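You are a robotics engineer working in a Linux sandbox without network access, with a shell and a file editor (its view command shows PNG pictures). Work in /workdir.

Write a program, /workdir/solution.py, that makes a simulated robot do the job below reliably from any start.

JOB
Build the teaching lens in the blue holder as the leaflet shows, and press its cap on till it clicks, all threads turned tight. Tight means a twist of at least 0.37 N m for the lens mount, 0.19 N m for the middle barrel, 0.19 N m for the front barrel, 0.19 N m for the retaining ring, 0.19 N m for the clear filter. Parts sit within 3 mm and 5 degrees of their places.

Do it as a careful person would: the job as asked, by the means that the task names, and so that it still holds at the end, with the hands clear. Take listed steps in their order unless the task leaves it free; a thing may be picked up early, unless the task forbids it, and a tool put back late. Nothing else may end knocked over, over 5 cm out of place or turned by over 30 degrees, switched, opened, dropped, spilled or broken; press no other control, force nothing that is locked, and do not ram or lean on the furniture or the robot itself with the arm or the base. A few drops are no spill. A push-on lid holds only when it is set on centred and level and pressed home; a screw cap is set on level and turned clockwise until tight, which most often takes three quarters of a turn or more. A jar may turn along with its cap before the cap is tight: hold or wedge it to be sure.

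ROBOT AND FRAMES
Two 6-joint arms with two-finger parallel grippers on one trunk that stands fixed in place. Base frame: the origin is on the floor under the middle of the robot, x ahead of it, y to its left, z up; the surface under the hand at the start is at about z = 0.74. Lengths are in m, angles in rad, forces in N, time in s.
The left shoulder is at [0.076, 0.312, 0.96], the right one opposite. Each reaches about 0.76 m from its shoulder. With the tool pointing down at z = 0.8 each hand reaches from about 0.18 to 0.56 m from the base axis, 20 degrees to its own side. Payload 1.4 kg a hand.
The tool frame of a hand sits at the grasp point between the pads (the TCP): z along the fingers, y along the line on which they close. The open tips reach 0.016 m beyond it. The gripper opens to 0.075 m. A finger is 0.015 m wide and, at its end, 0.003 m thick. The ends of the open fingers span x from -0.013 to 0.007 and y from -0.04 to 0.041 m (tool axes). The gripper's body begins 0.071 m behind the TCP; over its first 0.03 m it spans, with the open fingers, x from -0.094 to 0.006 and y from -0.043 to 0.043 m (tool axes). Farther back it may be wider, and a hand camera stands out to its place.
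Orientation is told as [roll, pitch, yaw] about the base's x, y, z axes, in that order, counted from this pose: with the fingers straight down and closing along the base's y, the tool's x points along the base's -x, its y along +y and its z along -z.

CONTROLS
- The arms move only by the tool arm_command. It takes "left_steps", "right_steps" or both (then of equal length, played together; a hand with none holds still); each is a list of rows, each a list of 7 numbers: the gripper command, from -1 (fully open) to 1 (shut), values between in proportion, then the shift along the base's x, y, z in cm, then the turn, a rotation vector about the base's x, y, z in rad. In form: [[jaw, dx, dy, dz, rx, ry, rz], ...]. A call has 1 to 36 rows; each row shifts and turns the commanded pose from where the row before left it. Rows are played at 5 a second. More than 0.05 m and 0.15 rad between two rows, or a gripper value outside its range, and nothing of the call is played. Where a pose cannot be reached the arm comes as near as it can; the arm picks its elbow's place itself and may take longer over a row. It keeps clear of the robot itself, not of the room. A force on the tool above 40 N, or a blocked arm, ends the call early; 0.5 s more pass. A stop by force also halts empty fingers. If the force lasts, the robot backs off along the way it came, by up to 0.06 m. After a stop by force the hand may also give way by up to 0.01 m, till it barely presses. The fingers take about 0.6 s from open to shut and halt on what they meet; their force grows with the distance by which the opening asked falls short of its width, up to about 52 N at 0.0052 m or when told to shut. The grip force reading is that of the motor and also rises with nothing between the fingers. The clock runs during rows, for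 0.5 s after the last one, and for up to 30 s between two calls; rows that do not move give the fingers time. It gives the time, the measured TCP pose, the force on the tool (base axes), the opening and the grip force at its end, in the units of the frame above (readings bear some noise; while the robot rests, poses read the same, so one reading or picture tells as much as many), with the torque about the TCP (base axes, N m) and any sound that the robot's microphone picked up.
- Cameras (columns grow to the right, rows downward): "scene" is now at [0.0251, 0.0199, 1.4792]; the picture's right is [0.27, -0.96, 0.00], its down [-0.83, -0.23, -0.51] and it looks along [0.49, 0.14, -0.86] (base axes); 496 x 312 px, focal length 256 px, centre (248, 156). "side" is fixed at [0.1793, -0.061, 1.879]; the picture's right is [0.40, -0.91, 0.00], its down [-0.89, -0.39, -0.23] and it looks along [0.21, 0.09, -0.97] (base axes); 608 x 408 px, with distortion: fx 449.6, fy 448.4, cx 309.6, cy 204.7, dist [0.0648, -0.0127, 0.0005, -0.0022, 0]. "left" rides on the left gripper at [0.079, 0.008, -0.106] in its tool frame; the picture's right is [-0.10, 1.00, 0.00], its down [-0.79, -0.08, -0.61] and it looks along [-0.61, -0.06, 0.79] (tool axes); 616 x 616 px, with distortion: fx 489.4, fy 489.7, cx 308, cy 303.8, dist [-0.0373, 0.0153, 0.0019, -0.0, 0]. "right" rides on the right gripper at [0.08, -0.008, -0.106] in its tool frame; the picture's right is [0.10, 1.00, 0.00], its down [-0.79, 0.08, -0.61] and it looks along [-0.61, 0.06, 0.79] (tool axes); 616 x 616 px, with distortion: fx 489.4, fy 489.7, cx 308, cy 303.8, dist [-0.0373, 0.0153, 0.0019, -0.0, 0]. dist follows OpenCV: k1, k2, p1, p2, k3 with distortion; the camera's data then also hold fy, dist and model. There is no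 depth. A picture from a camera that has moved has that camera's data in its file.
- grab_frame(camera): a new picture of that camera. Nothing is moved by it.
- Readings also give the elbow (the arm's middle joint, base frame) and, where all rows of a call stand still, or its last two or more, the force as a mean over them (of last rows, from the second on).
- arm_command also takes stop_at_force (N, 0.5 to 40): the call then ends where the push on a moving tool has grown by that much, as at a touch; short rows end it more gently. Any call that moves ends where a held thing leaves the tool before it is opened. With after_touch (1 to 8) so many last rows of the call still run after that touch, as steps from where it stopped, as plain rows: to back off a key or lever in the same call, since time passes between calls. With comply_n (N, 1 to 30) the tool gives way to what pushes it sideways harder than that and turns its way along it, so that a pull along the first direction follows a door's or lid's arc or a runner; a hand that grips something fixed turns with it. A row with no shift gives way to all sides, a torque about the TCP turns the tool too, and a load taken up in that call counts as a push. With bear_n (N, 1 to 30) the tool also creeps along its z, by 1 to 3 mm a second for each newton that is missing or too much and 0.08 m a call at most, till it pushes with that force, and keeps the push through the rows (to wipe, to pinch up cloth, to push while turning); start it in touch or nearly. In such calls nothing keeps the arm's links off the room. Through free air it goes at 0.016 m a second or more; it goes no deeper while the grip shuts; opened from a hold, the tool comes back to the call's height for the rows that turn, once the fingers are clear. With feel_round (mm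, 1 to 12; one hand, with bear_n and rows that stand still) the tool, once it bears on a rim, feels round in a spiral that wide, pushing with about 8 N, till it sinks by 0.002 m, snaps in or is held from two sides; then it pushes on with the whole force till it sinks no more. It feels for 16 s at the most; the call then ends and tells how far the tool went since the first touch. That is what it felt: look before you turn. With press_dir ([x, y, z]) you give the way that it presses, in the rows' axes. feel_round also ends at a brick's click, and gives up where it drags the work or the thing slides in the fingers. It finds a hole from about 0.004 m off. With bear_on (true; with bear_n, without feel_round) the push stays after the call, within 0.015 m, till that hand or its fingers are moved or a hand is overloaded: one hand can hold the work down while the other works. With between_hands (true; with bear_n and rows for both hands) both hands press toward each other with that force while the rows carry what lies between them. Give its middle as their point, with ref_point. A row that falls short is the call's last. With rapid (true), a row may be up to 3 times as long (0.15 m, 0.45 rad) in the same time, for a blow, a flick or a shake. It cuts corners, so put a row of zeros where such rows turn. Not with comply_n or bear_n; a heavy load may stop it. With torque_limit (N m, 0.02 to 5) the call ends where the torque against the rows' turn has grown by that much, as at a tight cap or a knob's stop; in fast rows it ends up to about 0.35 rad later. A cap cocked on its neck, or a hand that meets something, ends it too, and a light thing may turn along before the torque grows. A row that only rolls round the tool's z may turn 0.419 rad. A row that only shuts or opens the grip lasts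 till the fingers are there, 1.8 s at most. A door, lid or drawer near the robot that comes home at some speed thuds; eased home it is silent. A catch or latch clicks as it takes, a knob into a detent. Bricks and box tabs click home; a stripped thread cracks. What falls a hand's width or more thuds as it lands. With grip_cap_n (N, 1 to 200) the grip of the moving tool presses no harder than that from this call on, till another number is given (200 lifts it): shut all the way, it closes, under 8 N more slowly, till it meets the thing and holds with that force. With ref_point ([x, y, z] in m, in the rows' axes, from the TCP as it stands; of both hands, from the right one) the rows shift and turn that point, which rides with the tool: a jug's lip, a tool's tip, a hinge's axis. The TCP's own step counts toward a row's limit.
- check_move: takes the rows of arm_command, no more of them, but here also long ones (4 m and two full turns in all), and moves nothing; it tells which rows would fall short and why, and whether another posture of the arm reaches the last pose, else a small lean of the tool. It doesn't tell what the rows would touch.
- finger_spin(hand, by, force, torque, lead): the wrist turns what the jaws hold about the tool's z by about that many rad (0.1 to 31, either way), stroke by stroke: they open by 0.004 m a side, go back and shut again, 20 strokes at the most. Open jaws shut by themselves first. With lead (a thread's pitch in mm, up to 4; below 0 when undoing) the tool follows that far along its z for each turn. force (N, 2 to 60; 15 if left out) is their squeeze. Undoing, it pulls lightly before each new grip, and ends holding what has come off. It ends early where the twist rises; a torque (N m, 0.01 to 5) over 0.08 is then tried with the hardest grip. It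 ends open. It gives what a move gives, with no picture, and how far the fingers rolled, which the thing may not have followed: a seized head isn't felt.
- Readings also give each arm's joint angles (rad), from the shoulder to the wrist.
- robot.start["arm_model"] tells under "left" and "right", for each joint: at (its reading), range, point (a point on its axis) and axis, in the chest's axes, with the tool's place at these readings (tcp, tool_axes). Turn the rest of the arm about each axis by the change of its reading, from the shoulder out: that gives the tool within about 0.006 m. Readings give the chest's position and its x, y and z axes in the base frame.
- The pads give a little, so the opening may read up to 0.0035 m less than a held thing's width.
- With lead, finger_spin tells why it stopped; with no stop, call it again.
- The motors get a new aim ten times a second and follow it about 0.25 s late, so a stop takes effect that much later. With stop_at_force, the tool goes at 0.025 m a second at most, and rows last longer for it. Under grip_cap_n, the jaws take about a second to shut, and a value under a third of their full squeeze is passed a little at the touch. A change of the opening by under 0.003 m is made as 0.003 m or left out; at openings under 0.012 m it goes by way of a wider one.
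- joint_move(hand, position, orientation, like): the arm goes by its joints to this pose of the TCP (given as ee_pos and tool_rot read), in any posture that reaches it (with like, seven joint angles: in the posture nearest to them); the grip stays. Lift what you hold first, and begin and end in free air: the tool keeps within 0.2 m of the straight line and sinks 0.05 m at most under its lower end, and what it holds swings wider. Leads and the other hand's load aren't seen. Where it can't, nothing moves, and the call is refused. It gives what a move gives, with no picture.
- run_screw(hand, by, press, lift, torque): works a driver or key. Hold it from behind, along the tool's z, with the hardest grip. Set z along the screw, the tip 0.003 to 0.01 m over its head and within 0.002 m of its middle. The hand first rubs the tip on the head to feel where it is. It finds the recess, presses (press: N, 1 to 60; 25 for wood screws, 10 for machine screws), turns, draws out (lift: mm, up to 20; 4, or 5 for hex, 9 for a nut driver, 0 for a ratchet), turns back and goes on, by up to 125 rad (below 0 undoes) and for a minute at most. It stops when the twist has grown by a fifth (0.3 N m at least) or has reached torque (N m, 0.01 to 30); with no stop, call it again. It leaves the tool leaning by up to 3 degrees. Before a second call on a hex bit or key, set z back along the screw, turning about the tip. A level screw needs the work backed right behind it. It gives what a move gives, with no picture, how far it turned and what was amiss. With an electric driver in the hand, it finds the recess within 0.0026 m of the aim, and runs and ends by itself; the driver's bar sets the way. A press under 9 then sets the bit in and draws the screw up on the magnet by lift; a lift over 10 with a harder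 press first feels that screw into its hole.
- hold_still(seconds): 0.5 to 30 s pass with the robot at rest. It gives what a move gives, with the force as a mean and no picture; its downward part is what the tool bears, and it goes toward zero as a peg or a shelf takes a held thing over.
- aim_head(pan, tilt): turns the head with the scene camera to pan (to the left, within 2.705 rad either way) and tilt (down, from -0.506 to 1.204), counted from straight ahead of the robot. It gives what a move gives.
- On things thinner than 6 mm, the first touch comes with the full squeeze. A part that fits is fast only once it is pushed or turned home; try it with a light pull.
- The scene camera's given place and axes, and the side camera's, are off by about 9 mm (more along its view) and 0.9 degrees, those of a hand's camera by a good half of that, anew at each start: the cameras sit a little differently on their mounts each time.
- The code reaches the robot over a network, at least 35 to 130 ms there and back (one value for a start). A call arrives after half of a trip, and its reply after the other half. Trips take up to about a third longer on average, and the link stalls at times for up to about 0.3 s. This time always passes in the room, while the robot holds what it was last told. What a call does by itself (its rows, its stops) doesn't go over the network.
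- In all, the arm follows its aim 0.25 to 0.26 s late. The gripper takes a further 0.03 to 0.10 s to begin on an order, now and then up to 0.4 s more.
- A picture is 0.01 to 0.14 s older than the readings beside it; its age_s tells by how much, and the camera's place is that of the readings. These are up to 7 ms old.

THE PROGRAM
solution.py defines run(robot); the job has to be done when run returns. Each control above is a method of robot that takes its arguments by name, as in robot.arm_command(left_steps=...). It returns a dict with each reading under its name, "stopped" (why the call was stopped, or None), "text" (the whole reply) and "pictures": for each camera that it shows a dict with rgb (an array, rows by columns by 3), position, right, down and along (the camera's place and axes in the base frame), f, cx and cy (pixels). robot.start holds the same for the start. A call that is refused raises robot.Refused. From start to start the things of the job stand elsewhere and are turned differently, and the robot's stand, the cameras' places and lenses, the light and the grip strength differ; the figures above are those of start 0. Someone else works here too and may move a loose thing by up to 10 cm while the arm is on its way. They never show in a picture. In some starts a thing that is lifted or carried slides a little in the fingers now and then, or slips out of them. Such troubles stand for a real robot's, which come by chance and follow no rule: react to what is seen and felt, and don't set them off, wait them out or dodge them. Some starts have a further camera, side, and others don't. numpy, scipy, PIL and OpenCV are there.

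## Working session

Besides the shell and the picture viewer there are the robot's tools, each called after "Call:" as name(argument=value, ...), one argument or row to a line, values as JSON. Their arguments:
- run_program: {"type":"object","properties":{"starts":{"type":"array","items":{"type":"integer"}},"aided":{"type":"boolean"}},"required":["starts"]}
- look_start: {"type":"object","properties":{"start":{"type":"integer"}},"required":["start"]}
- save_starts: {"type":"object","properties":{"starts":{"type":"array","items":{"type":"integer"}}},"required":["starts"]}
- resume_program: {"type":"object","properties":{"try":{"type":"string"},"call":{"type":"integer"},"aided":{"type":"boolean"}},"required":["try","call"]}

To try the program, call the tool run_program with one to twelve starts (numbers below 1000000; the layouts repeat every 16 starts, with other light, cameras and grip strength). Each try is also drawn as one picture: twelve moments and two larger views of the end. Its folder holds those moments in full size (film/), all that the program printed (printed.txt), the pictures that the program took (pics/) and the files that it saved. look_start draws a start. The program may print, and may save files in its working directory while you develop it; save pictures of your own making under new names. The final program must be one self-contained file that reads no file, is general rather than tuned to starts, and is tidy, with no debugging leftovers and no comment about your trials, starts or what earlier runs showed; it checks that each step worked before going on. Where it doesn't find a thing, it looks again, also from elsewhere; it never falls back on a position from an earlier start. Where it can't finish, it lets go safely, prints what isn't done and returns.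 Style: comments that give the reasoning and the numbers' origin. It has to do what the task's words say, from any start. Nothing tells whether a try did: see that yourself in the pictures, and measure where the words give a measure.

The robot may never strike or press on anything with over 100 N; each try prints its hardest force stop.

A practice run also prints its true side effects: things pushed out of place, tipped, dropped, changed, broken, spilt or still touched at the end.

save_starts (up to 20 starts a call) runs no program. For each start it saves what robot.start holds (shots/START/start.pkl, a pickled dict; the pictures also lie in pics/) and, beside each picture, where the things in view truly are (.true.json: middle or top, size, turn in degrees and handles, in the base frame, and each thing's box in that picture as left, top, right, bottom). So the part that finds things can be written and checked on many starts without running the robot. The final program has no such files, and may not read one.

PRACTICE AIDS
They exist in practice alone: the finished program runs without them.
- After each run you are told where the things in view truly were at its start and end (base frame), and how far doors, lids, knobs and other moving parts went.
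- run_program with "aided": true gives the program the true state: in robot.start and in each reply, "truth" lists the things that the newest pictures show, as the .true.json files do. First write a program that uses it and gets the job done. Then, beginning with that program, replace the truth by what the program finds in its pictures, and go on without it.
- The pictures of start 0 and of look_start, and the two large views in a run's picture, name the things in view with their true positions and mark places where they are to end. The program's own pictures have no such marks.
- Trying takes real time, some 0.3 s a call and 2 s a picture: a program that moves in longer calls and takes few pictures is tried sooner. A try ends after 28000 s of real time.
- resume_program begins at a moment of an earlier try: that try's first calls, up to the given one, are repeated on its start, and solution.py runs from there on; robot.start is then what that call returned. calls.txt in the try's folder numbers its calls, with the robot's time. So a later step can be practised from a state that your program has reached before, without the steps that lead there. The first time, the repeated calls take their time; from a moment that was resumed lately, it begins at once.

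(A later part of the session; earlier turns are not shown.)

```bash
cd /workdir; cat $(ls -d runs/* | tail -1)/say.txt | cut -c1-330
```

```text
arrive #1 t=3.4 p [0.4992 0.1487 0.8606] err [-0.8  -1.3   0.6  -0.04 -0.11 -0.11] F [-0.1, -0.3, 0.2] [-1.12, 0.75, -0.14] T [0.03, 0.01, 0.01] op 0.075 0.1  {}
hold #2 t=4.9 p [0.4992 0.1488 0.8606] err [-0.8  -1.2   0.6  -0.04 -0.11 -0.11] F [-0.3, 0.1, 0.1] [-0.67, 0.43, 0.02] T [0.01, -0.02, -0.02] op 0.075 0.1  {}
hold #3 t=6.5 p [0.4992 0.1488 0.8606] err [-0.8  -1.2   0.6  -0.04 -0.11 -0.11] F [-0.8, -0.4, 0.6] [-0.55, 0.21, 0.12] T [-0.02, 0.0, 0.0] op 0.075 0.0  {}
hold #4 t=8.0 p [0.4992 0.1488 0.8606] err [-0.8  -1.2   0.6  -0.04 -0.11 -0.11] F [-1.1, 0.7, -0.6] [-0.78, 0.24, -0.03] T [-0.03, -0.02, 0.0] op 0.075 0.1  {}
axis 0 
 [[ 1.   2.   3.   4.   5.   4.   3.   2.   1.   0.  -1.  -2.  -3.  -2.  -1.   0. ]
 [ 0.7  1.5  2.3  3.9  4.4  4.4  3.1  1.5  1.5  0.2  0.1 -1.9 -2.5 -2.4 -1.4 -1.3]
 [ 0.4  0.2  0.2 -0.3 -0.1 -0.2  0.1  0.2  0.2  0.3  0.2  0.9  0.8  1.2  0.9  0.9]
 [ 0.6 -0.1  0.4  0.7  0.8  0.8 -1.2 -2.6 -2.6 -2.9 -2.8 -3.1 -3.7 -3.8 -2.7 -2.6]]
axis 1 
 [[ 1.   2.   3.   4.   5.   4.   3.   2.   1.   0.  -1.  -2.  -3.  -2.  -1.   0. ]
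 [ 0.6  0.9  0.9  1.2  1.3  1.2  1.1  1.   0.7  0.8  0.9  1.4  1.3  1.4  1.6  1.9]
 [ 0.4  1.1  1.2  2.8  4.2  3.8  3.   2.6  1.9  1.1  0.  -1.3 -1.8 -1.7 -0.9 -0.4]
 [ 0.4  0.3  0.3  0.2 -0.3 -0.3 -0.2 -0.2 -0.1  0.3  0.8  2.   1.8  2.2  2.1  2. ]]
axis 2 
 [[ 1.   2.   3.   4.   5.   4.   3.   2.   1.   0.  -1.  -2.  -3.  -2.  -1.   0. ]
 [ 0.  -0.8 -1.2 -1.  -1.  -0.7 -0.7 -1.1 -0.8 -0.4  0.4  0.5 -0.5 -0.5 -0.8 -0.3]
 [ 0.1  0.2  0.2  0.4  0.1  0.2  0.2  0.3  0.2  0.  -0.5 -0.2 -0.3 -0.4 -0.4  0. ]
 [ 0.  -0.1  0.   0.6  2.2  2.1  2.1  1.4  1.   0.1  0.1 -0.3 -1.9 -1.8 -1.7 -0.7]]
servo [[0.2, -0.4, -1.6], [-0.2, 0.8, -1.2], [-0.5, 0.4, -1.1], [0.6, 0.1, 0.5], [0.6, 0.1, 0.7]]
servo [[0.1, 1.4, 2.6], [0.8, -0.2, 2.6], [1.3, -0.6, 1.3], [0.6, -0.5, -0.5], [-0.2, -0.1, -1.4]]
servo [[1.1, 1.0, -1.1], [0.4, -0.2, -0.4], [-0.1, -0.4, 0.2], [-0.0, -0.2, 0.2], [-0.0, -0.2, 0.2]]
servo [[3.0, 0.9, 0.3], [-0.7, 0.8, -1.6], [-0.7, 0.6, -1.6], [-1.3, -0.2, -1.2], [-0.2, -0.4, 0.8]]
servo [[1.9, 0.3, 3.3], [-0.3, 0.7, -1.3], [-0.5, 0.4, -1.2], [-0.1, 0.1, -0.1], [-0.1, 0.1, -0.1]]
servo [[0.7, 0.0, 1.7], [1.0, -0.3, 1.6], [1.1, -0.2, 1.2], [-0.8, 0.1, -1.4], [-0.9, 0.0, -1.4]]
above #91 t=98.3 p [0.3607 0.4203 0.7817] err [ 0.7   0.3   1.7  -0.03 -0.25 -0.04] F [0.0, -0.7, 0.6] [-0.43, -0.03, 0.6] T [0.01, 0.02, 0.01] op 0.0001 0.1  {}
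touch5 #92 t=100.9 p [0.3592 0.4195 0.7595] err [ -0.8   -0.5  -20.5   -0.19   0.24  -0.16] F [-1.4, 0.6, 0.9]  T [-0.04, 0.02, -0.01] op 0.0001 0.0 stopped in row 10 (left hand): the force on the tool changed by as much as was asked; the commanded pose now lies on the row's line, as far along as the tool got {'stopped in row 10
hold #93 t=102.5 p [0.359  0.4199 0.7595] err [ -1.    -0.1  -20.5   -0.19   0.24  -0.04] F [-0.3, -0.9, 0.8] [-0.19, -0.18, 0.2] T [-0.03, -0.01, 0.02] op 0.0001 0.0  {}
push2 #94 t=103.8 p [0.3594 0.4198 0.7593] err [ -0.6   -0.2  -20.7   -0.07   0.04  -0.02] F [-0.8, -1.0, 1.6] [-1.0, -0.02, 2.71] T [-0.05, 0.03, -0.02] op 0.0001 0.1  {}
push2 #95 t=105.2 p [0.3593 0.42   0.7591] err [ -0.7    0.   -20.9   -0.07   0.04  -0.02] F [-0.8, 0.7, 4.0] [-0.87, -0.11, 4.23] T [-0.02, 0.06, -0.01] op 0.0001 0.0  {}
push2 #96 t=106.5 p [0.3595 0.4195 0.759 ] err [ -0.5   -0.5  -21.    -0.07   0.04  -0.02] F [-2.0, 0.3, 7.3] [-2.23, -0.15, 6.46] T [-0.02, 0.05, -0.02] op 0.0001 0.3  {}
push2 #97 t=107.9 p [0.3594 0.4198 0.7589] err [ -0.6   -0.2  -21.1   -0.07   0.04  -0.02] F [-1.9, -1.7, 8.1] [-2.52, -0.61, 8.28] T [-0.06, 0.06, -0.01] op 0.0001 0.1  {}
push2 #98 t=109.2 p [0.3594 0.4199 0.7586] err [ -0.6   -0.1  -21.4   -0.07   0.04  -0.02] F [-2.7, -0.4, 10.3] [-2.95, -0.92, 10.39] T [-0.03, 0.1, 0.0] op 0.0001 0.0  {}
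push2 #99 t=110.6 p [0.3593 0.4199 0.7584] err [ -0.7   -0.1  -21.6   -0.12   0.02   0.07] F [-3.8, -0.7, 13.5] [-3.61, -1.16, 12.34] T [-0.08, 0.1, 0.01] op 0.0001 0.1  {}
back4 #100 t=112.0 p [0.3593 0.4199 0.7586] err [ -0.7   -0.1  -21.4   -0.12   0.02   0.07] F [-3.4, -0.9, 10.1] [-2.74, -1.22, 9.49] T [-0.01, 0.08, 0.01] op 0.0001 0.1  {}
back4 #101 t=113.3 p [0.3593 0.4199 0.7589] err [ -0.7   -0.1  -21.1   -0.12   0.02   0.07] F [-1.9, -0.7, 4.9] [-1.31, -0.77, 5.41] T [-0.02, 0.02, 0.0] op 0.0001 0.1  {}
back4 #102 t=114.7 p [0.3593 0.4198 0.7593] err [ -0.7   -0.2  -20.7   -0.12   0.02   0.07] F [-0.2, -0.2, 0.2] [-0.2, -0.48, 0.39] T [0.0, -0.01, 0.05] op 0.0001 0.0  {}
back4 #103 t=116.0 p [0.3579 0.4193 0.7611] err [ -2.1   -0.7  -18.9   -0.17   0.19   0.07] F [0.7, -0.6, -1.2] [0.4, 0.04, -1.13] T [-0.02, -0.04, 0.0] op 0.0001 0.2  {}
back4 #104 t=117.4 p [0.3581 0.4192 0.765 ] err [ -1.9   -0.8  -15.    -0.17   0.19   0.07] F [-0.2, 0.6, -0.7] [0.18, 0.04, -0.99] T [0.03, -0.01, 0.03] op 0.0001 0.1  {}
bear3 #105 t=120.0 p [0.3598 0.4202 0.7591] err [ -0.2    0.2  -20.9   -0.1   -0.03   0.07] F [-1.2, -0.5, 4.9] [-1.31, -0.32, 3.78] T [0.01, 0.04, 0.03] op 0.0001 0.2  {}
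after #106 t=121.3 p [0.3598 0.4202 0.7591] err [ -0.2    0.2  -20.9   -0.1   -0.03   0.07] F [-0.2, 0.7, 5.0] [-1.47, -0.63, 4.43] T [0.0, -0.01, -0.01] op 0.0001 0.8  {}
bear10 #107 t=123.9 p [0.3598 0.4197 0.7585] err [ -0.2   -0.3  -21.5   -0.08  -0.09  -0.04] F [-3.7, -0.7, 11.6] [-2.96, -0.95, 10.66] T [-0.09, 0.06, -0.01] op 0.0001 0.0  {}
after #108 t=125.3 p [0.3598 0.4197 0.7585] err [ -0.2   -0.3  -21.5   -0.08  -0.09  -0.04] F [-3.2, -0.8, 11.4] [-2.97, -0.59, 11.29] T [-0.06, 0.08, 0.0] op 0.0001 0.1  {}
bear20 #109 t=127.8 p [0.3599 0.42   0.7577] err [ -0.1    0.   -22.3   -0.08  -0.09  -0.04] F [-6.2, -2.1, 20.8] [-6.31, -1.7, 20.19] T [-0.07, 0.17, -0.04] op 0.0001 0.0  {}
after #110 t=129.2 p [0.3599 0.42   0.7577] err [ -0.1    0.   -22.3   -0.08  -0.09  -0.04] F [-6.2, -1.9, 21.3] [-6.12, -2.03, 21.07] T [-0.04, 0.12, -0.02] op 0.0001 0.0  {}
up20 #111 t=130.8 p [0.3596 0.42   0.7596] err [ -0.4    0.   -20.4   -0.14   0.08   0.07] F [0.6, 0.1, 0.4] [0.77, 0.49, -0.31] T [-0.02, -0.01, 0.0] op 0.0001 0.1  {}
```

```bash
cd /workdir && ls -la . dev runs | head -100 && cat dev/kin.py
```

```text
.:
total 40
drwxr-xr-x  8 agent agent 4096 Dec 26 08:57 .
drwxr-xr-x 22 root  root  4096 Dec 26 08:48 ..
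drwxr-xr-x  2 agent agent 4096 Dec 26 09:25 dev
drwxr-xr-x  2 agent agent 4096 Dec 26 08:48 pics
drwxr-xr-x 11 agent agent 4096 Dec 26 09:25 runs
drwxr-xr-x 38 agent agent 4096 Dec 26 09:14 shots
-rw-r--r--  1 agent agent 5777 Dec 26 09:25 solution.py
drwxr-xr-x  3 agent agent 4096 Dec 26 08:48 start0
drwxr-xr-x  2 agent agent 4096 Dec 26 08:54 v

dev:
total 662504
drwxr-xr-x 2 agent agent      4096 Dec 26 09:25 .
drwxr-xr-x 8 agent agent      4096 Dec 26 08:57 ..
-rw-r--r-- 1 agent agent      2655 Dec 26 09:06 M1.pkl
-rw-r--r-- 1 agent agent    686682 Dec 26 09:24 ba.pkl
-rw-r--r-- 1 agent agent      1357 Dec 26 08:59 e2.py
-rw-r--r-- 1 agent agent       751 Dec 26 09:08 e3.py
-rw-r--r-- 1 agent agent      1179 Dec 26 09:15 e4.py
-rw-r--r-- 1 agent agent      1447 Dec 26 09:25 e5.py
-rw-r--r-- 1 agent agent      2277 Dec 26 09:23 fing.py
-rw-r--r-- 1 agent agent      4330 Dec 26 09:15 kin.py
-rw-r--r-- 1 agent agent      1519 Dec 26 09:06 models0.py
-rw-r--r-- 1 agent agent      1755 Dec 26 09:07 models1.py
-rw-r--r-- 1 agent agent       426 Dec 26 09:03 mont.py
-rw-r--r-- 1 agent agent 676991566 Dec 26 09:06 obs0.pkl
-rw-r--r-- 1 agent agent     60281 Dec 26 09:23 obs_004_start14.pkl
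-rw-r--r-- 1 agent agent    158532 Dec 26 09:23 obs_007_start11.pkl
-rw-r--r-- 1 agent agent    160482 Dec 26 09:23 obs_007_start12.pkl
-rw-r--r-- 1 agent agent    220528 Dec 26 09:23 obs_007_start5.pkl
-rw-r--r-- 1 agent agent      1221 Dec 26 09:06 refine.py
-rw-r--r-- 1 agent agent      1495 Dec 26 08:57 t1.py
-rw-r--r-- 1 agent agent      2658 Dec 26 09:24 t10.py
-rw-r--r-- 1 agent agent      2671 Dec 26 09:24 t11.py
-rw-r--r-- 1 agent agent      1251 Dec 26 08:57 t2.py
-rw-r--r-- 1 agent agent       701 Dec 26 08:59 t3.py
-rw-r--r-- 1 agent agent       867 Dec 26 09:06 t4.py
-rw-r--r-- 1 agent agent      1055 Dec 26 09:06 t5.py
-rw-r--r-- 1 agent agent       475 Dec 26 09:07 t6.py
-rw-r--r-- 1 agent agent      2602 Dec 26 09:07 t7.py
-rw-r--r-- 1 agent agent      2873 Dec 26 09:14 t8.py
-rw-r--r-- 1 agent agent      3335 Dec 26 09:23 t9.py
-rw-r--r-- 1 agent agent      6444 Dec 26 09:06 vis0.py

runs:
total 44
drwxr-xr-x 11 agent agent 4096 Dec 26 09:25 .
drwxr-xr-x  8 agent agent 4096 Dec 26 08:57 ..
drwxr-xr-x  3 agent agent 4096 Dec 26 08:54 002_start3
drwxr-xr-x  4 agent agent 4096 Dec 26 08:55 003_start0
drwxr-xr-x  4 agent agent 4096 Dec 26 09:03 004_start13
drwxr-xr-x  4 agent agent 4096 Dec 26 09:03 004_start14
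drwxr-xr-x  4 agent agent 4096 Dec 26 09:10 005_start13
drwxr-xr-x  4 agent agent 4096 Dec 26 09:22 007_start11
drwxr-xr-x  4 agent agent 4096 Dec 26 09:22 007_start12
drwxr-xr-x  4 agent agent 4096 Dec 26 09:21 007_start5
drwxr-xr-x  4 agent agent 4096 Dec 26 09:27 008_start5
import numpy as np, pickle, time, math
from scipy.spatial.transform import Rotation as Rot
np.set_printoptions(precision=4,suppress=True,linewidth=170)
DOWN=np.diag([-1.,1,-1])
def rotv(v): return Rot.from_rotvec(v).as_matrix()
def logr(R): return Rot.from_matrix(R).as_rotvec()
def aim(yaw,tilt): return rotv([0,0,yaw])@rotv([0,-tilt,0])@DOWN
Q0=np.array([0,0,np.pi/2,np.pi/2,np.pi/2,0])
PTS=np.array([[0.06,0,0.96],[0.08,0,0.96],[0.08,0,1.224],[0.325,0,1.284],[0.325,0,1.21],[0.325,0,1.1747]])
TCP0=np.array([0.281,0,1.0437])
LIM=np.array([[-2.58309,3.01942],[-1.53589,2.05949],[0.03491,3.05433],[-1.53589,1.53589],[0.03491,3.10669],[-2.05949,2.05949]])
SG={'left':1,'right':-1}
def axes(h):
    s=SG[h]; return np.array([[0,0,-s],[0,1,0],[0,1,0],[0,1,0],[s,0,0],[0,0,s]],float)
def _r(a,t):
    c,s=math.cos(t),math.sin(t);x,y,z=a;C=1-c
    return np.array([[c+x*x*C,x*y*C-z*s,x*z*C+y*s],[y*x*C+z*s,c+y*y*C,y*z*C-x*s],[z*x*C-y*s,z*y*C+x*s,c+z*z*C]])
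def fk(h,q,full=False):
    off=np.array([0,0.3*SG[h],0]);A=axes(h);R=np.eye(3);t=np.zeros(3);P=[];W=[];Rs=[]
    for i in range(6):
        p=PTS[i]+off;P.append(R@p+t);W.append(R@A[i])
        r=_r(A[i],q[i]-Q0[i]);t=t+R@(p-r@p);R=R@r;Rs.append((R,t))
    p=R@(TCP0+off)+t
    return (p,R@DOWN,np.array(P),np.array(W),Rs) if full else (p,R@DOWN)
def ik(h,p,R):
    s=SG[h]
    w=p+R@np.array([-0.044,0,-0.1663])-np.array([0.06,0.3*s,0.96])
    a=math.atan2(w[1],w[0]);r=math.hypot(w[0],w[1])
    M=_r((0,0,1),-a)@R@DOWN    # = Ry(pitch) Rx(b) Rz(c)
    b=-math.asin(M[1,2]);pitch=math.atan2(M[0,2],M[2,2]);c=math.atan2(M[1,0],M[1,1])
    x=r-0.02+0.074*math.sin(pitch);z=w[2]+0.074*math.cos(pitch)
    L1,L2=0.264,math.hypot(.245,.06);d=math.hypot(x,z)
    ce=(d*d-L1*L1-L2*L2)/(2*L1*L2)
    if abs(ce)>1: return None
    e=math.acos(ce);q1=math.atan2(x,z)-math.atan2(L2*math.sin(e),L1+L2*ce)
    q2=e-math.atan2(.245,.06)+np.pi/2
    q3=pitch-q1-(q2-np.pi/2)+np.pi/2
    return np.array([-s*a,q1,q2,q3,np.pi/2+s*b,s*c])
def ok(h,p,R,m=0.03,el=0.45):
    q=ik(h,p,R)
    return q is not None and np.all(q>LIM[:,0]+m) and np.all(q<LIM[:,1]-m) and q[2]>el
class Arm:
    def __init__(s,rb,h):
        s.rb=rb;s.h=h;s.jaw=-1;s.p,s.R=s.pose()
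    def pose(s):
        r=s.rb.last;return np.array(r[s.h+'_ee_pos']),Rot.from_euler('xyz',r[s.h+'_tool_rot']).as_matrix()@DOWN
    def q(s): return np.array(s.rb.last[s.h+'_joint angles'])[[0,1,3,4,5,6]]
    def rows(s,rows,**k):
        return s.rb.call('arm_command',**{s.h+'_steps':[[float(x) for x in r] for r in rows]},**k)
    def go(s,p,R=None,step=0.035,astep=0.12,rest=0,**k):
        p=np.array(p,float);R=s.R if R is None else R
        d=p-s.p;w=logr(R@s.R.T);n=max(1,int(np.ceil(max(np.linalg.norm(d)/step,np.linalg.norm(w)/astep))))
        rows=[[s.jaw,*(d/n*100),*(w/n)]]*n+[[s.jaw,0,0,0,0,0,0]]*rest
        while rows:
            r=s.rows(rows[:36],**k);rows=rows[36:]
            if r['stopped']:
                print('STOP',r['stopped']);s.p,s.R=s.pose();return r
        s.p,s.R=p,R;return r
    def grip(s,j,n=1,**k):
        s.jaw=j;return s.rows([[j,0,0,0,0,0,0]]*n,**k)
    def err(s):
        p,R=s.pose();return np.r_[(p-s.p)*1000,np.degrees(logr(R@s.R.T))].round(2)
    def show(s,tag=''):
        r=s.rb.last;h=s.h
        say(tag,'#%d t=%.1f'%(s.rb.n,r['clock']),'p',s.pose()[0],'err',s.err(),'F',r[h+'_force'],r.get(h+'_mean force',''),'T',r[h+'_ft_torque'],'op',r[h+'_opening'],r[h+'_finger_force'],r['stopped'] or '',{k:v for k,v in r.items() if k not in s.rb.std})
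class RB:
    def __init__(s,robot):
        s.robot=robot;s.last=robot.start;s.log=[];s.n=0;s.truth={};s.note(robot.start)
        s.std=set(robot.start)|{h+x for h in SG for x in('_mean force'," joints allow a turn about the tool's z of")}
    def note(s,r):
        for t in r.get('truth') or []: s.truth[t['name']]=t
    def call(s,name,**k):
        r=getattr(s.robot,name)(**k);s.n+=1;s.note(r)
        if 'clock' in r: s.last=r
        return r
    def pic(s,cam,tag=''):
        r=s.call('grab_frame',camera=cam);p=r['pictures'][cam]
        s.log.append(dict(cam=cam,tag=tag,n=s.n,pic=p,read={k:v for k,v in s.last.items() if k not in('pictures','text','truth')},truth=dict(s.truth)))
        return p
    def save(s): pickle.dump(s.log,open('log.pkl','wb'))
def say(*a):
    with open('say.txt','a') as f: print(*a,file=f)
```

```bash
cd /workdir && cat dev/vis0.py && cat dev/models1.py
```

```text
import numpy as np, cv2
from kin import rotv, logr
def frame_of(a):
    x=np.cross([0,1.,0] if abs(a[1])<0.9 else [1.,0,0],a);x/=np.linalg.norm(x);return np.column_stack([x,np.cross(a,x),a])
class View:
    def __init__(s,pic):
        s.rgb=pic['rgb'];s.fx=pic['f'];s.fy=pic.get('fy',pic['f']);s.cx=pic['cx'];s.cy=pic['cy']
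        s.dist=np.array(pic.get('dist',np.zeros(5)),float)
        s.R=np.column_stack([pic['right'],pic['down'],pic['along']]);u,_,v=np.linalg.svd(s.R);s.R=u@v;s.p=np.array(pic['position'])
        s.im=cv2.GaussianBlur(s.rgb.astype(np.float32),(0,0),0.6);s.h,s.w=s.im.shape[:2];s.mask=None;s._o=None
    def project(s,X):
        x=X[...,0]/X[...,2];y=X[...,1]/X[...,2];r=x*x+y*y;k1,k2,p1,p2,k3=s.dist;g=1+r*(k1+r*(k2+r*k3))
        return np.stack([s.fx*(x*g+2*p1*x*y+p2*(r+2*x*x))+s.cx,s.fy*(y*g+p1*(r+2*y*y)+2*p2*x*y)+s.cy],-1)
    def ray(s,uv):
        K=np.array([[s.fx,0,s.cx],[0,s.fy,s.cy],[0,0,1]]);n=cv2.undistortPoints(np.array(uv,float).reshape(-1,1,2),K,s.dist).reshape(-1,2)
        return np.column_stack([n,np.ones(len(n))])
    def orient(s):
        if s._o is None:
            g=cv2.GaussianBlur(np.sqrt(s.im+4),(0,0),0.8);gx=cv2.Sobel(g,cv2.CV_32F,1,0)/8;gy=cv2.Sobel(g,cv2.CV_32F,0,1)/8
            a=(gx*gx).mean(2);b=(gx*gy).mean(2);c=(gy*gy).mean(2);n=a+c+0.07**2
            s._o=np.dstack([(a-c)/n,2*b/n])
        return s._o
def hidden(X,eye,slabs):
    """X, eye in the part's frame"""
    d=eye-X;out=np.zeros(len(X),bool);dz=np.where(abs(d[:,2])<1e-9,1e-9,d[:,2])
    A=(d[:,:2]**2).sum(1)+1e-12;B=(d[:,:2]*X[:,:2]).sum(1);C=(X[:,:2]**2).sum(1)
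    for ri,ro,z0,z1 in slabs:
        ta=(z0-X[:,2])/dz;tb=(z1-X[:,2])/dz;t0=np.maximum(np.minimum(ta,tb),0);t1=np.minimum(np.maximum(ta,tb),1)
        f=lambda t:(A*t+2*B)*t+C
        out|=(t1>t0)&(f(np.clip(-B/A,t0,t1))<ro*ro)&(np.maximum(f(t0),f(t1))>ri*ri)
    return out
def samples(m,v,c,a,gap=3.0):
    """visible edge points (camera frame), tangents, edge ids, radial dirs"""
    F=frame_of(a);eye=-F.T@c;k=v.fx/np.linalg.norm(c)/gap;P=[];T=[];I=[];U=[]
    az=np.arctan2(eye[1],eye[0]);ed=np.hypot(eye[0],eye[1])
    for i,e in enumerate(m['edges']):
        r=e[0]*1e-3
        if len(e)==2:
            n=max(12,int(2*np.pi*r*k));t=az+(np.arange(n)+.5)*2*np.pi/n;u=np.column_stack([np.cos(t),np.sin(t),0*t])
            P.append(u*r+[0,0,e[1]*1e-3]);T.append(np.column_stack([-u[:,1],u[:,0],0*t]))
        else:
            if ed<r*1.3: continue
            n=max(1,int((e[2]-e[1])*1e-3*k*ed/np.linalg.norm(eye)));z=(e[1]+(e[2]-e[1])*(np.arange(n)+.5)/n)*1e-3
            t=az+np.repeat([-1,1],n)*np.arccos(r/ed);u=np.column_stack([np.cos(t),np.sin(t),0*t])
            P.append(u*r+np.outer(np.tile(z,2),[0,0,1]));T.append(np.outer(np.repeat([-1,1],n),[0,0,1.]))
        I.append(np.full(len(u),i));U.append(u)
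    P,T,I,U=map(np.concatenate,(P,T,I,U))
    k=~hidden(P,eye,np.array(m['slabs'])*1e-3+np.array([1,-1,1,-1])*m.get('shrink',0.5)*1e-3)
    X=P[k]@F.T+c;T=T[k]@F.T;I=I[k];U=U[k]@F.T
    uv=v.project(X);t=v.project(X+T*1e-4)-uv;t/=np.linalg.norm(t,axis=1)[:,None]+1e-12
    k=(X[:,2]>0.02)&(uv[:,0]>4)&(uv[:,1]>4)&(uv[:,0]<v.w-5)&(uv[:,1]<v.h-5)
    if v.mask is not None: k[k]=v.mask[uv[k,1].round().astype(int),uv[k,0].round().astype(int)]==0
    return X[k],uv[k],t[k],I[k],U[k]
def search(v,uv,t,R):
    o=v.orient();o=cv2.copyMakeBorder(o,R,R,R,R,cv2.BORDER_CONSTANT);S=np.zeros((2*R+1,2*R+1),np.float32)
    c2=t[:,1]**2-t[:,0]**2;s2=-2*t[:,0]*t[:,1]
    for (x,y),a,b in zip(uv.round().astype(int),c2,s2):
        w=o[y:y+2*R+1,x:x+2*R+1];S+=a*w[...,0]+b*w[...,1]
    S/=max(len(uv),1);j=np.unravel_index(S.argmax(),S.shape);return S[j],np.array([j[1]-R,j[0]-R],float)
def measure(v,uv,t,R):
    n=np.column_stack([t[:,1],-t[:,0]]);s=np.arange(-R-1,R+1.01,0.5)
    G=uv[:,None]+n[:,None]*s[None,:,None];pr=0
    for o in(-1.2,0,1.2):
        g=(G+t[:,None]*o).astype(np.float32);pr=pr+cv2.remap(v.im,g[...,0],g[...,1],cv2.INTER_CUBIC,borderMode=cv2.BORDER_REPLICATE)/3
    d=pr[:,2:]-pr[:,:-2];mag=np.sqrt((d*d).mean(2));s=s[1:-1]
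    rel=mag/np.sqrt(pr[:,1:-1].mean(2)+4)/2
    pk=(mag[:,1:-1]>=mag[:,:-2])&(mag[:,1:-1]>mag[:,2:])
    q=rel[:,1:-1]**2/(rel[:,1:-1]**2+0.15**2)
    sc=pk*q*np.exp(-0.5*(s[1:-1]/(0.6*R))**2);j=sc.argmax(1);i=np.arange(len(j))
    a,b,c=mag[i,j],mag[i,j+1],mag[i,j+2]
    off=s[j+1]+0.5*np.clip(0.5*(a-c)/np.minimum(a-2*b+c,-1e-6),-.5,.5)
    return n,off,q[i,j]*pk[i,j]
def dproj(v,X,n):
    z=X[:,2];return np.column_stack([v.fx*n[:,0]/z,v.fy*n[:,1]/z,-(v.fx*n[:,0]*X[:,0]+v.fy*n[:,1]*X[:,1])/z**2])
def fit(m,v,c,a,ranges=(5,4,3,3,2,2,2),sig=(0.01,0.03),a0=None):
    c0=c.copy();a0=a.copy() if a0 is None else a0
    for R in ranges:
        X,uv,t,I,U=samples(m,v,c,a)
        if len(X)<10: return None
        n,off,q=measure(v,uv,t,R);g=dproj(v,X,n);F=frame_of(a)
        J=np.column_stack([g,np.cross(X-c,g)@F[:,:2]])
        Pw=np.array([1/sig[0]**2]*3+[1/sig[1]**2]*2);e0=np.r_[c0-c,F[:,:2].T@np.cross(a,a0)];d=np.zeros(5)
        for k in range(4):
            r=off-J@d;w=q/(1+(r/(0.3*R))**2)**2*0.5;H=(J.T*w)@J;d=np.linalg.solve(H+np.diag(Pw),J.T@(w*off)+Pw*e0)
        c=c+d[:3];a=rotv(F[:,:2]@d[3:])@a
    r=off-J@d
    return dict(c=c,a=a,H=H,J=J,r=r,w=w,q=q,I=I,uv=uv,n=n,off=off,g=g,U=U,score=float(np.mean(q*np.exp(-0.5*(r/0.7)**2))))
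def find(m,v,c,a,R=40,scales=(0.92,0.96,1,1.04,1.08),**k):
    best=[]
    for s in scales:
        X,uv,t,I,U=samples(m,v,c*s,a,4)
        if len(X)<10: continue
        sc,d=search(v,uv,t,R);r=v.ray(v.project(c)+d)[0];c1=r/np.linalg.norm(r)*np.linalg.norm(c)*s
        w=np.cross(c,c1)/np.linalg.norm(c)/np.linalg.norm(c1)
        best.append((sc,c1,rotv(w)@a))
    best.sort(key=lambda b:-b[0]);F=[f for f in(fit(m,v,b[1],b[2],**k) for b in best[:3]) if f]
    return max(F,key=lambda f:f['score']) if F else None
def draw(m,v,c,a,Z=3,half=95,gamma=0.7,ids=False):
    X,uv,t,I,U=samples(m,v,c,a,4);ce=(uv.max(0)+uv.min(0))/2 if len(uv) else np.array([300,300]);half=half or (uv.max(0)-uv.min(0)).max()/2+8
    N=int(Z) if Z>50 else int(2*half*Z);Z=N/2/half
    M=np.array([[-Z,0,N/2+Z*ce[0]],[0,-Z,N/2+Z*ce[1]]])
    im=cv2.warpAffine((255*(v.rgb[...,::-1]/255.)**gamma).astype(np.uint8),M,(N,N),flags=cv2.INTER_CUBIC)
    col=[(0,0,255),(0,200,0),(255,0,0),(0,200,255),(255,0,255),(255,255,0)]
    for p,i in zip(uv,I): cv2.circle(im,tuple((16*(M@[*p,1])).round().astype(int)),20,col[i%6],-1,cv2.LINE_AA,4)
    return im
M={
'holder':dict(slabs=[(-1,45,0,14),(21,45,14,21),(21,42,21,24),(21,29,24,26)],edges=[(45,0),(45,21),(42,24),(29,26),(21,26),(20.1,15.7),(45,5,20),(29,24)]),
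'lens mount':dict(slabs=[(13,21,0,6),(13,27,6,10),(15.3,23,10,27),(15.3,20.3,27,33.5),(13,16,10,20)],edges=[(15.25,33),(19.4,34),(23,27),(23,10),(27,10),(27,6),(13,20),(23,11,26),(20.5,28,32)]),
'middle barrel':dict(slabs=[(21,28.3,0,8),(21,24.5,8,12),(13,24.5,12,29),(18.5,24.5,29,33),(18.5,22.3,33,39.5)],edges=[(18.3,39),(21.5,40),(24.5,33),(24.5,8),(28.2,8),(28.3,0.5),(13,29.4),(13,12),(24.4,9,32),(22.4,34,38)]),
'front barrel':dict(slabs=[(23,29,0,17),(16,29,17,32),(21.5,29,32,38),(21.5,26,38,43.5)],edges=[(21.4,43),(25.1,44),(29,38),(29,0),(16,32),(16,17),(29,1,36),(26.1,38.2),(21.4,32)]),
'small lens cell':dict(slabs=[(13,15,0,24),(-1,13,0,21)],edges=[(15,23.5),(13,24),(15,0),(15,1,23)]),
'large lens cell':dict(slabs=[(19,21,0,20),(-1,19,0,17)],edges=[(21,19.5),(19,20),(21,0.2),(21,1,19)]),
'flat lens cell':dict(slabs=[(15.4,17.7,2.8,15),(-1,16,0,12)],edges=[(17.3,15),(15.4,15),(18,2.8),(18,3,14)]),
'iris unit':dict(slabs=[(14.3,18,0,18),(-1,15,0,12)],edges=[(18.1,17.8),(14.3,18),(18,0.3),(18,1,17)]),
'aperture ring':dict(slabs=[(23.8,28.5,0,17.5)],edges=[(28.5,17.5),(23.8,17.5),(28.7,0),(28.5,1,16.5),(23.8,0.7)]),
'focus ring':dict(slabs=[(25,28.3,0,24)],edges=[(28.5,24),(25,24),(28,0),(29,6,23),(25.2,0.5)]),
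'retaining ring':dict(slabs=[(26.7,29,0,22),(19,26.7,9,17)],edges=[(29,22),(26.7,22),(29,0),(29,1,21),(19,17),(19.5,9),(29.1,16),(29.1,14.2)]),
'clear filter':dict(slabs=[(25.2,28,2,10),(23.4,26,0,3.5)],edges=[(28,10),(25.2,9.5),(27.8,1.7),(23.4,3.5),(28.2,3,9)]),
'front cap':dict(slabs=[(-1,28.3,4,12),(-1,25,0,4)],edges=[(28.3,12),(28.5,4),(28.8,5,11)]),
}
```

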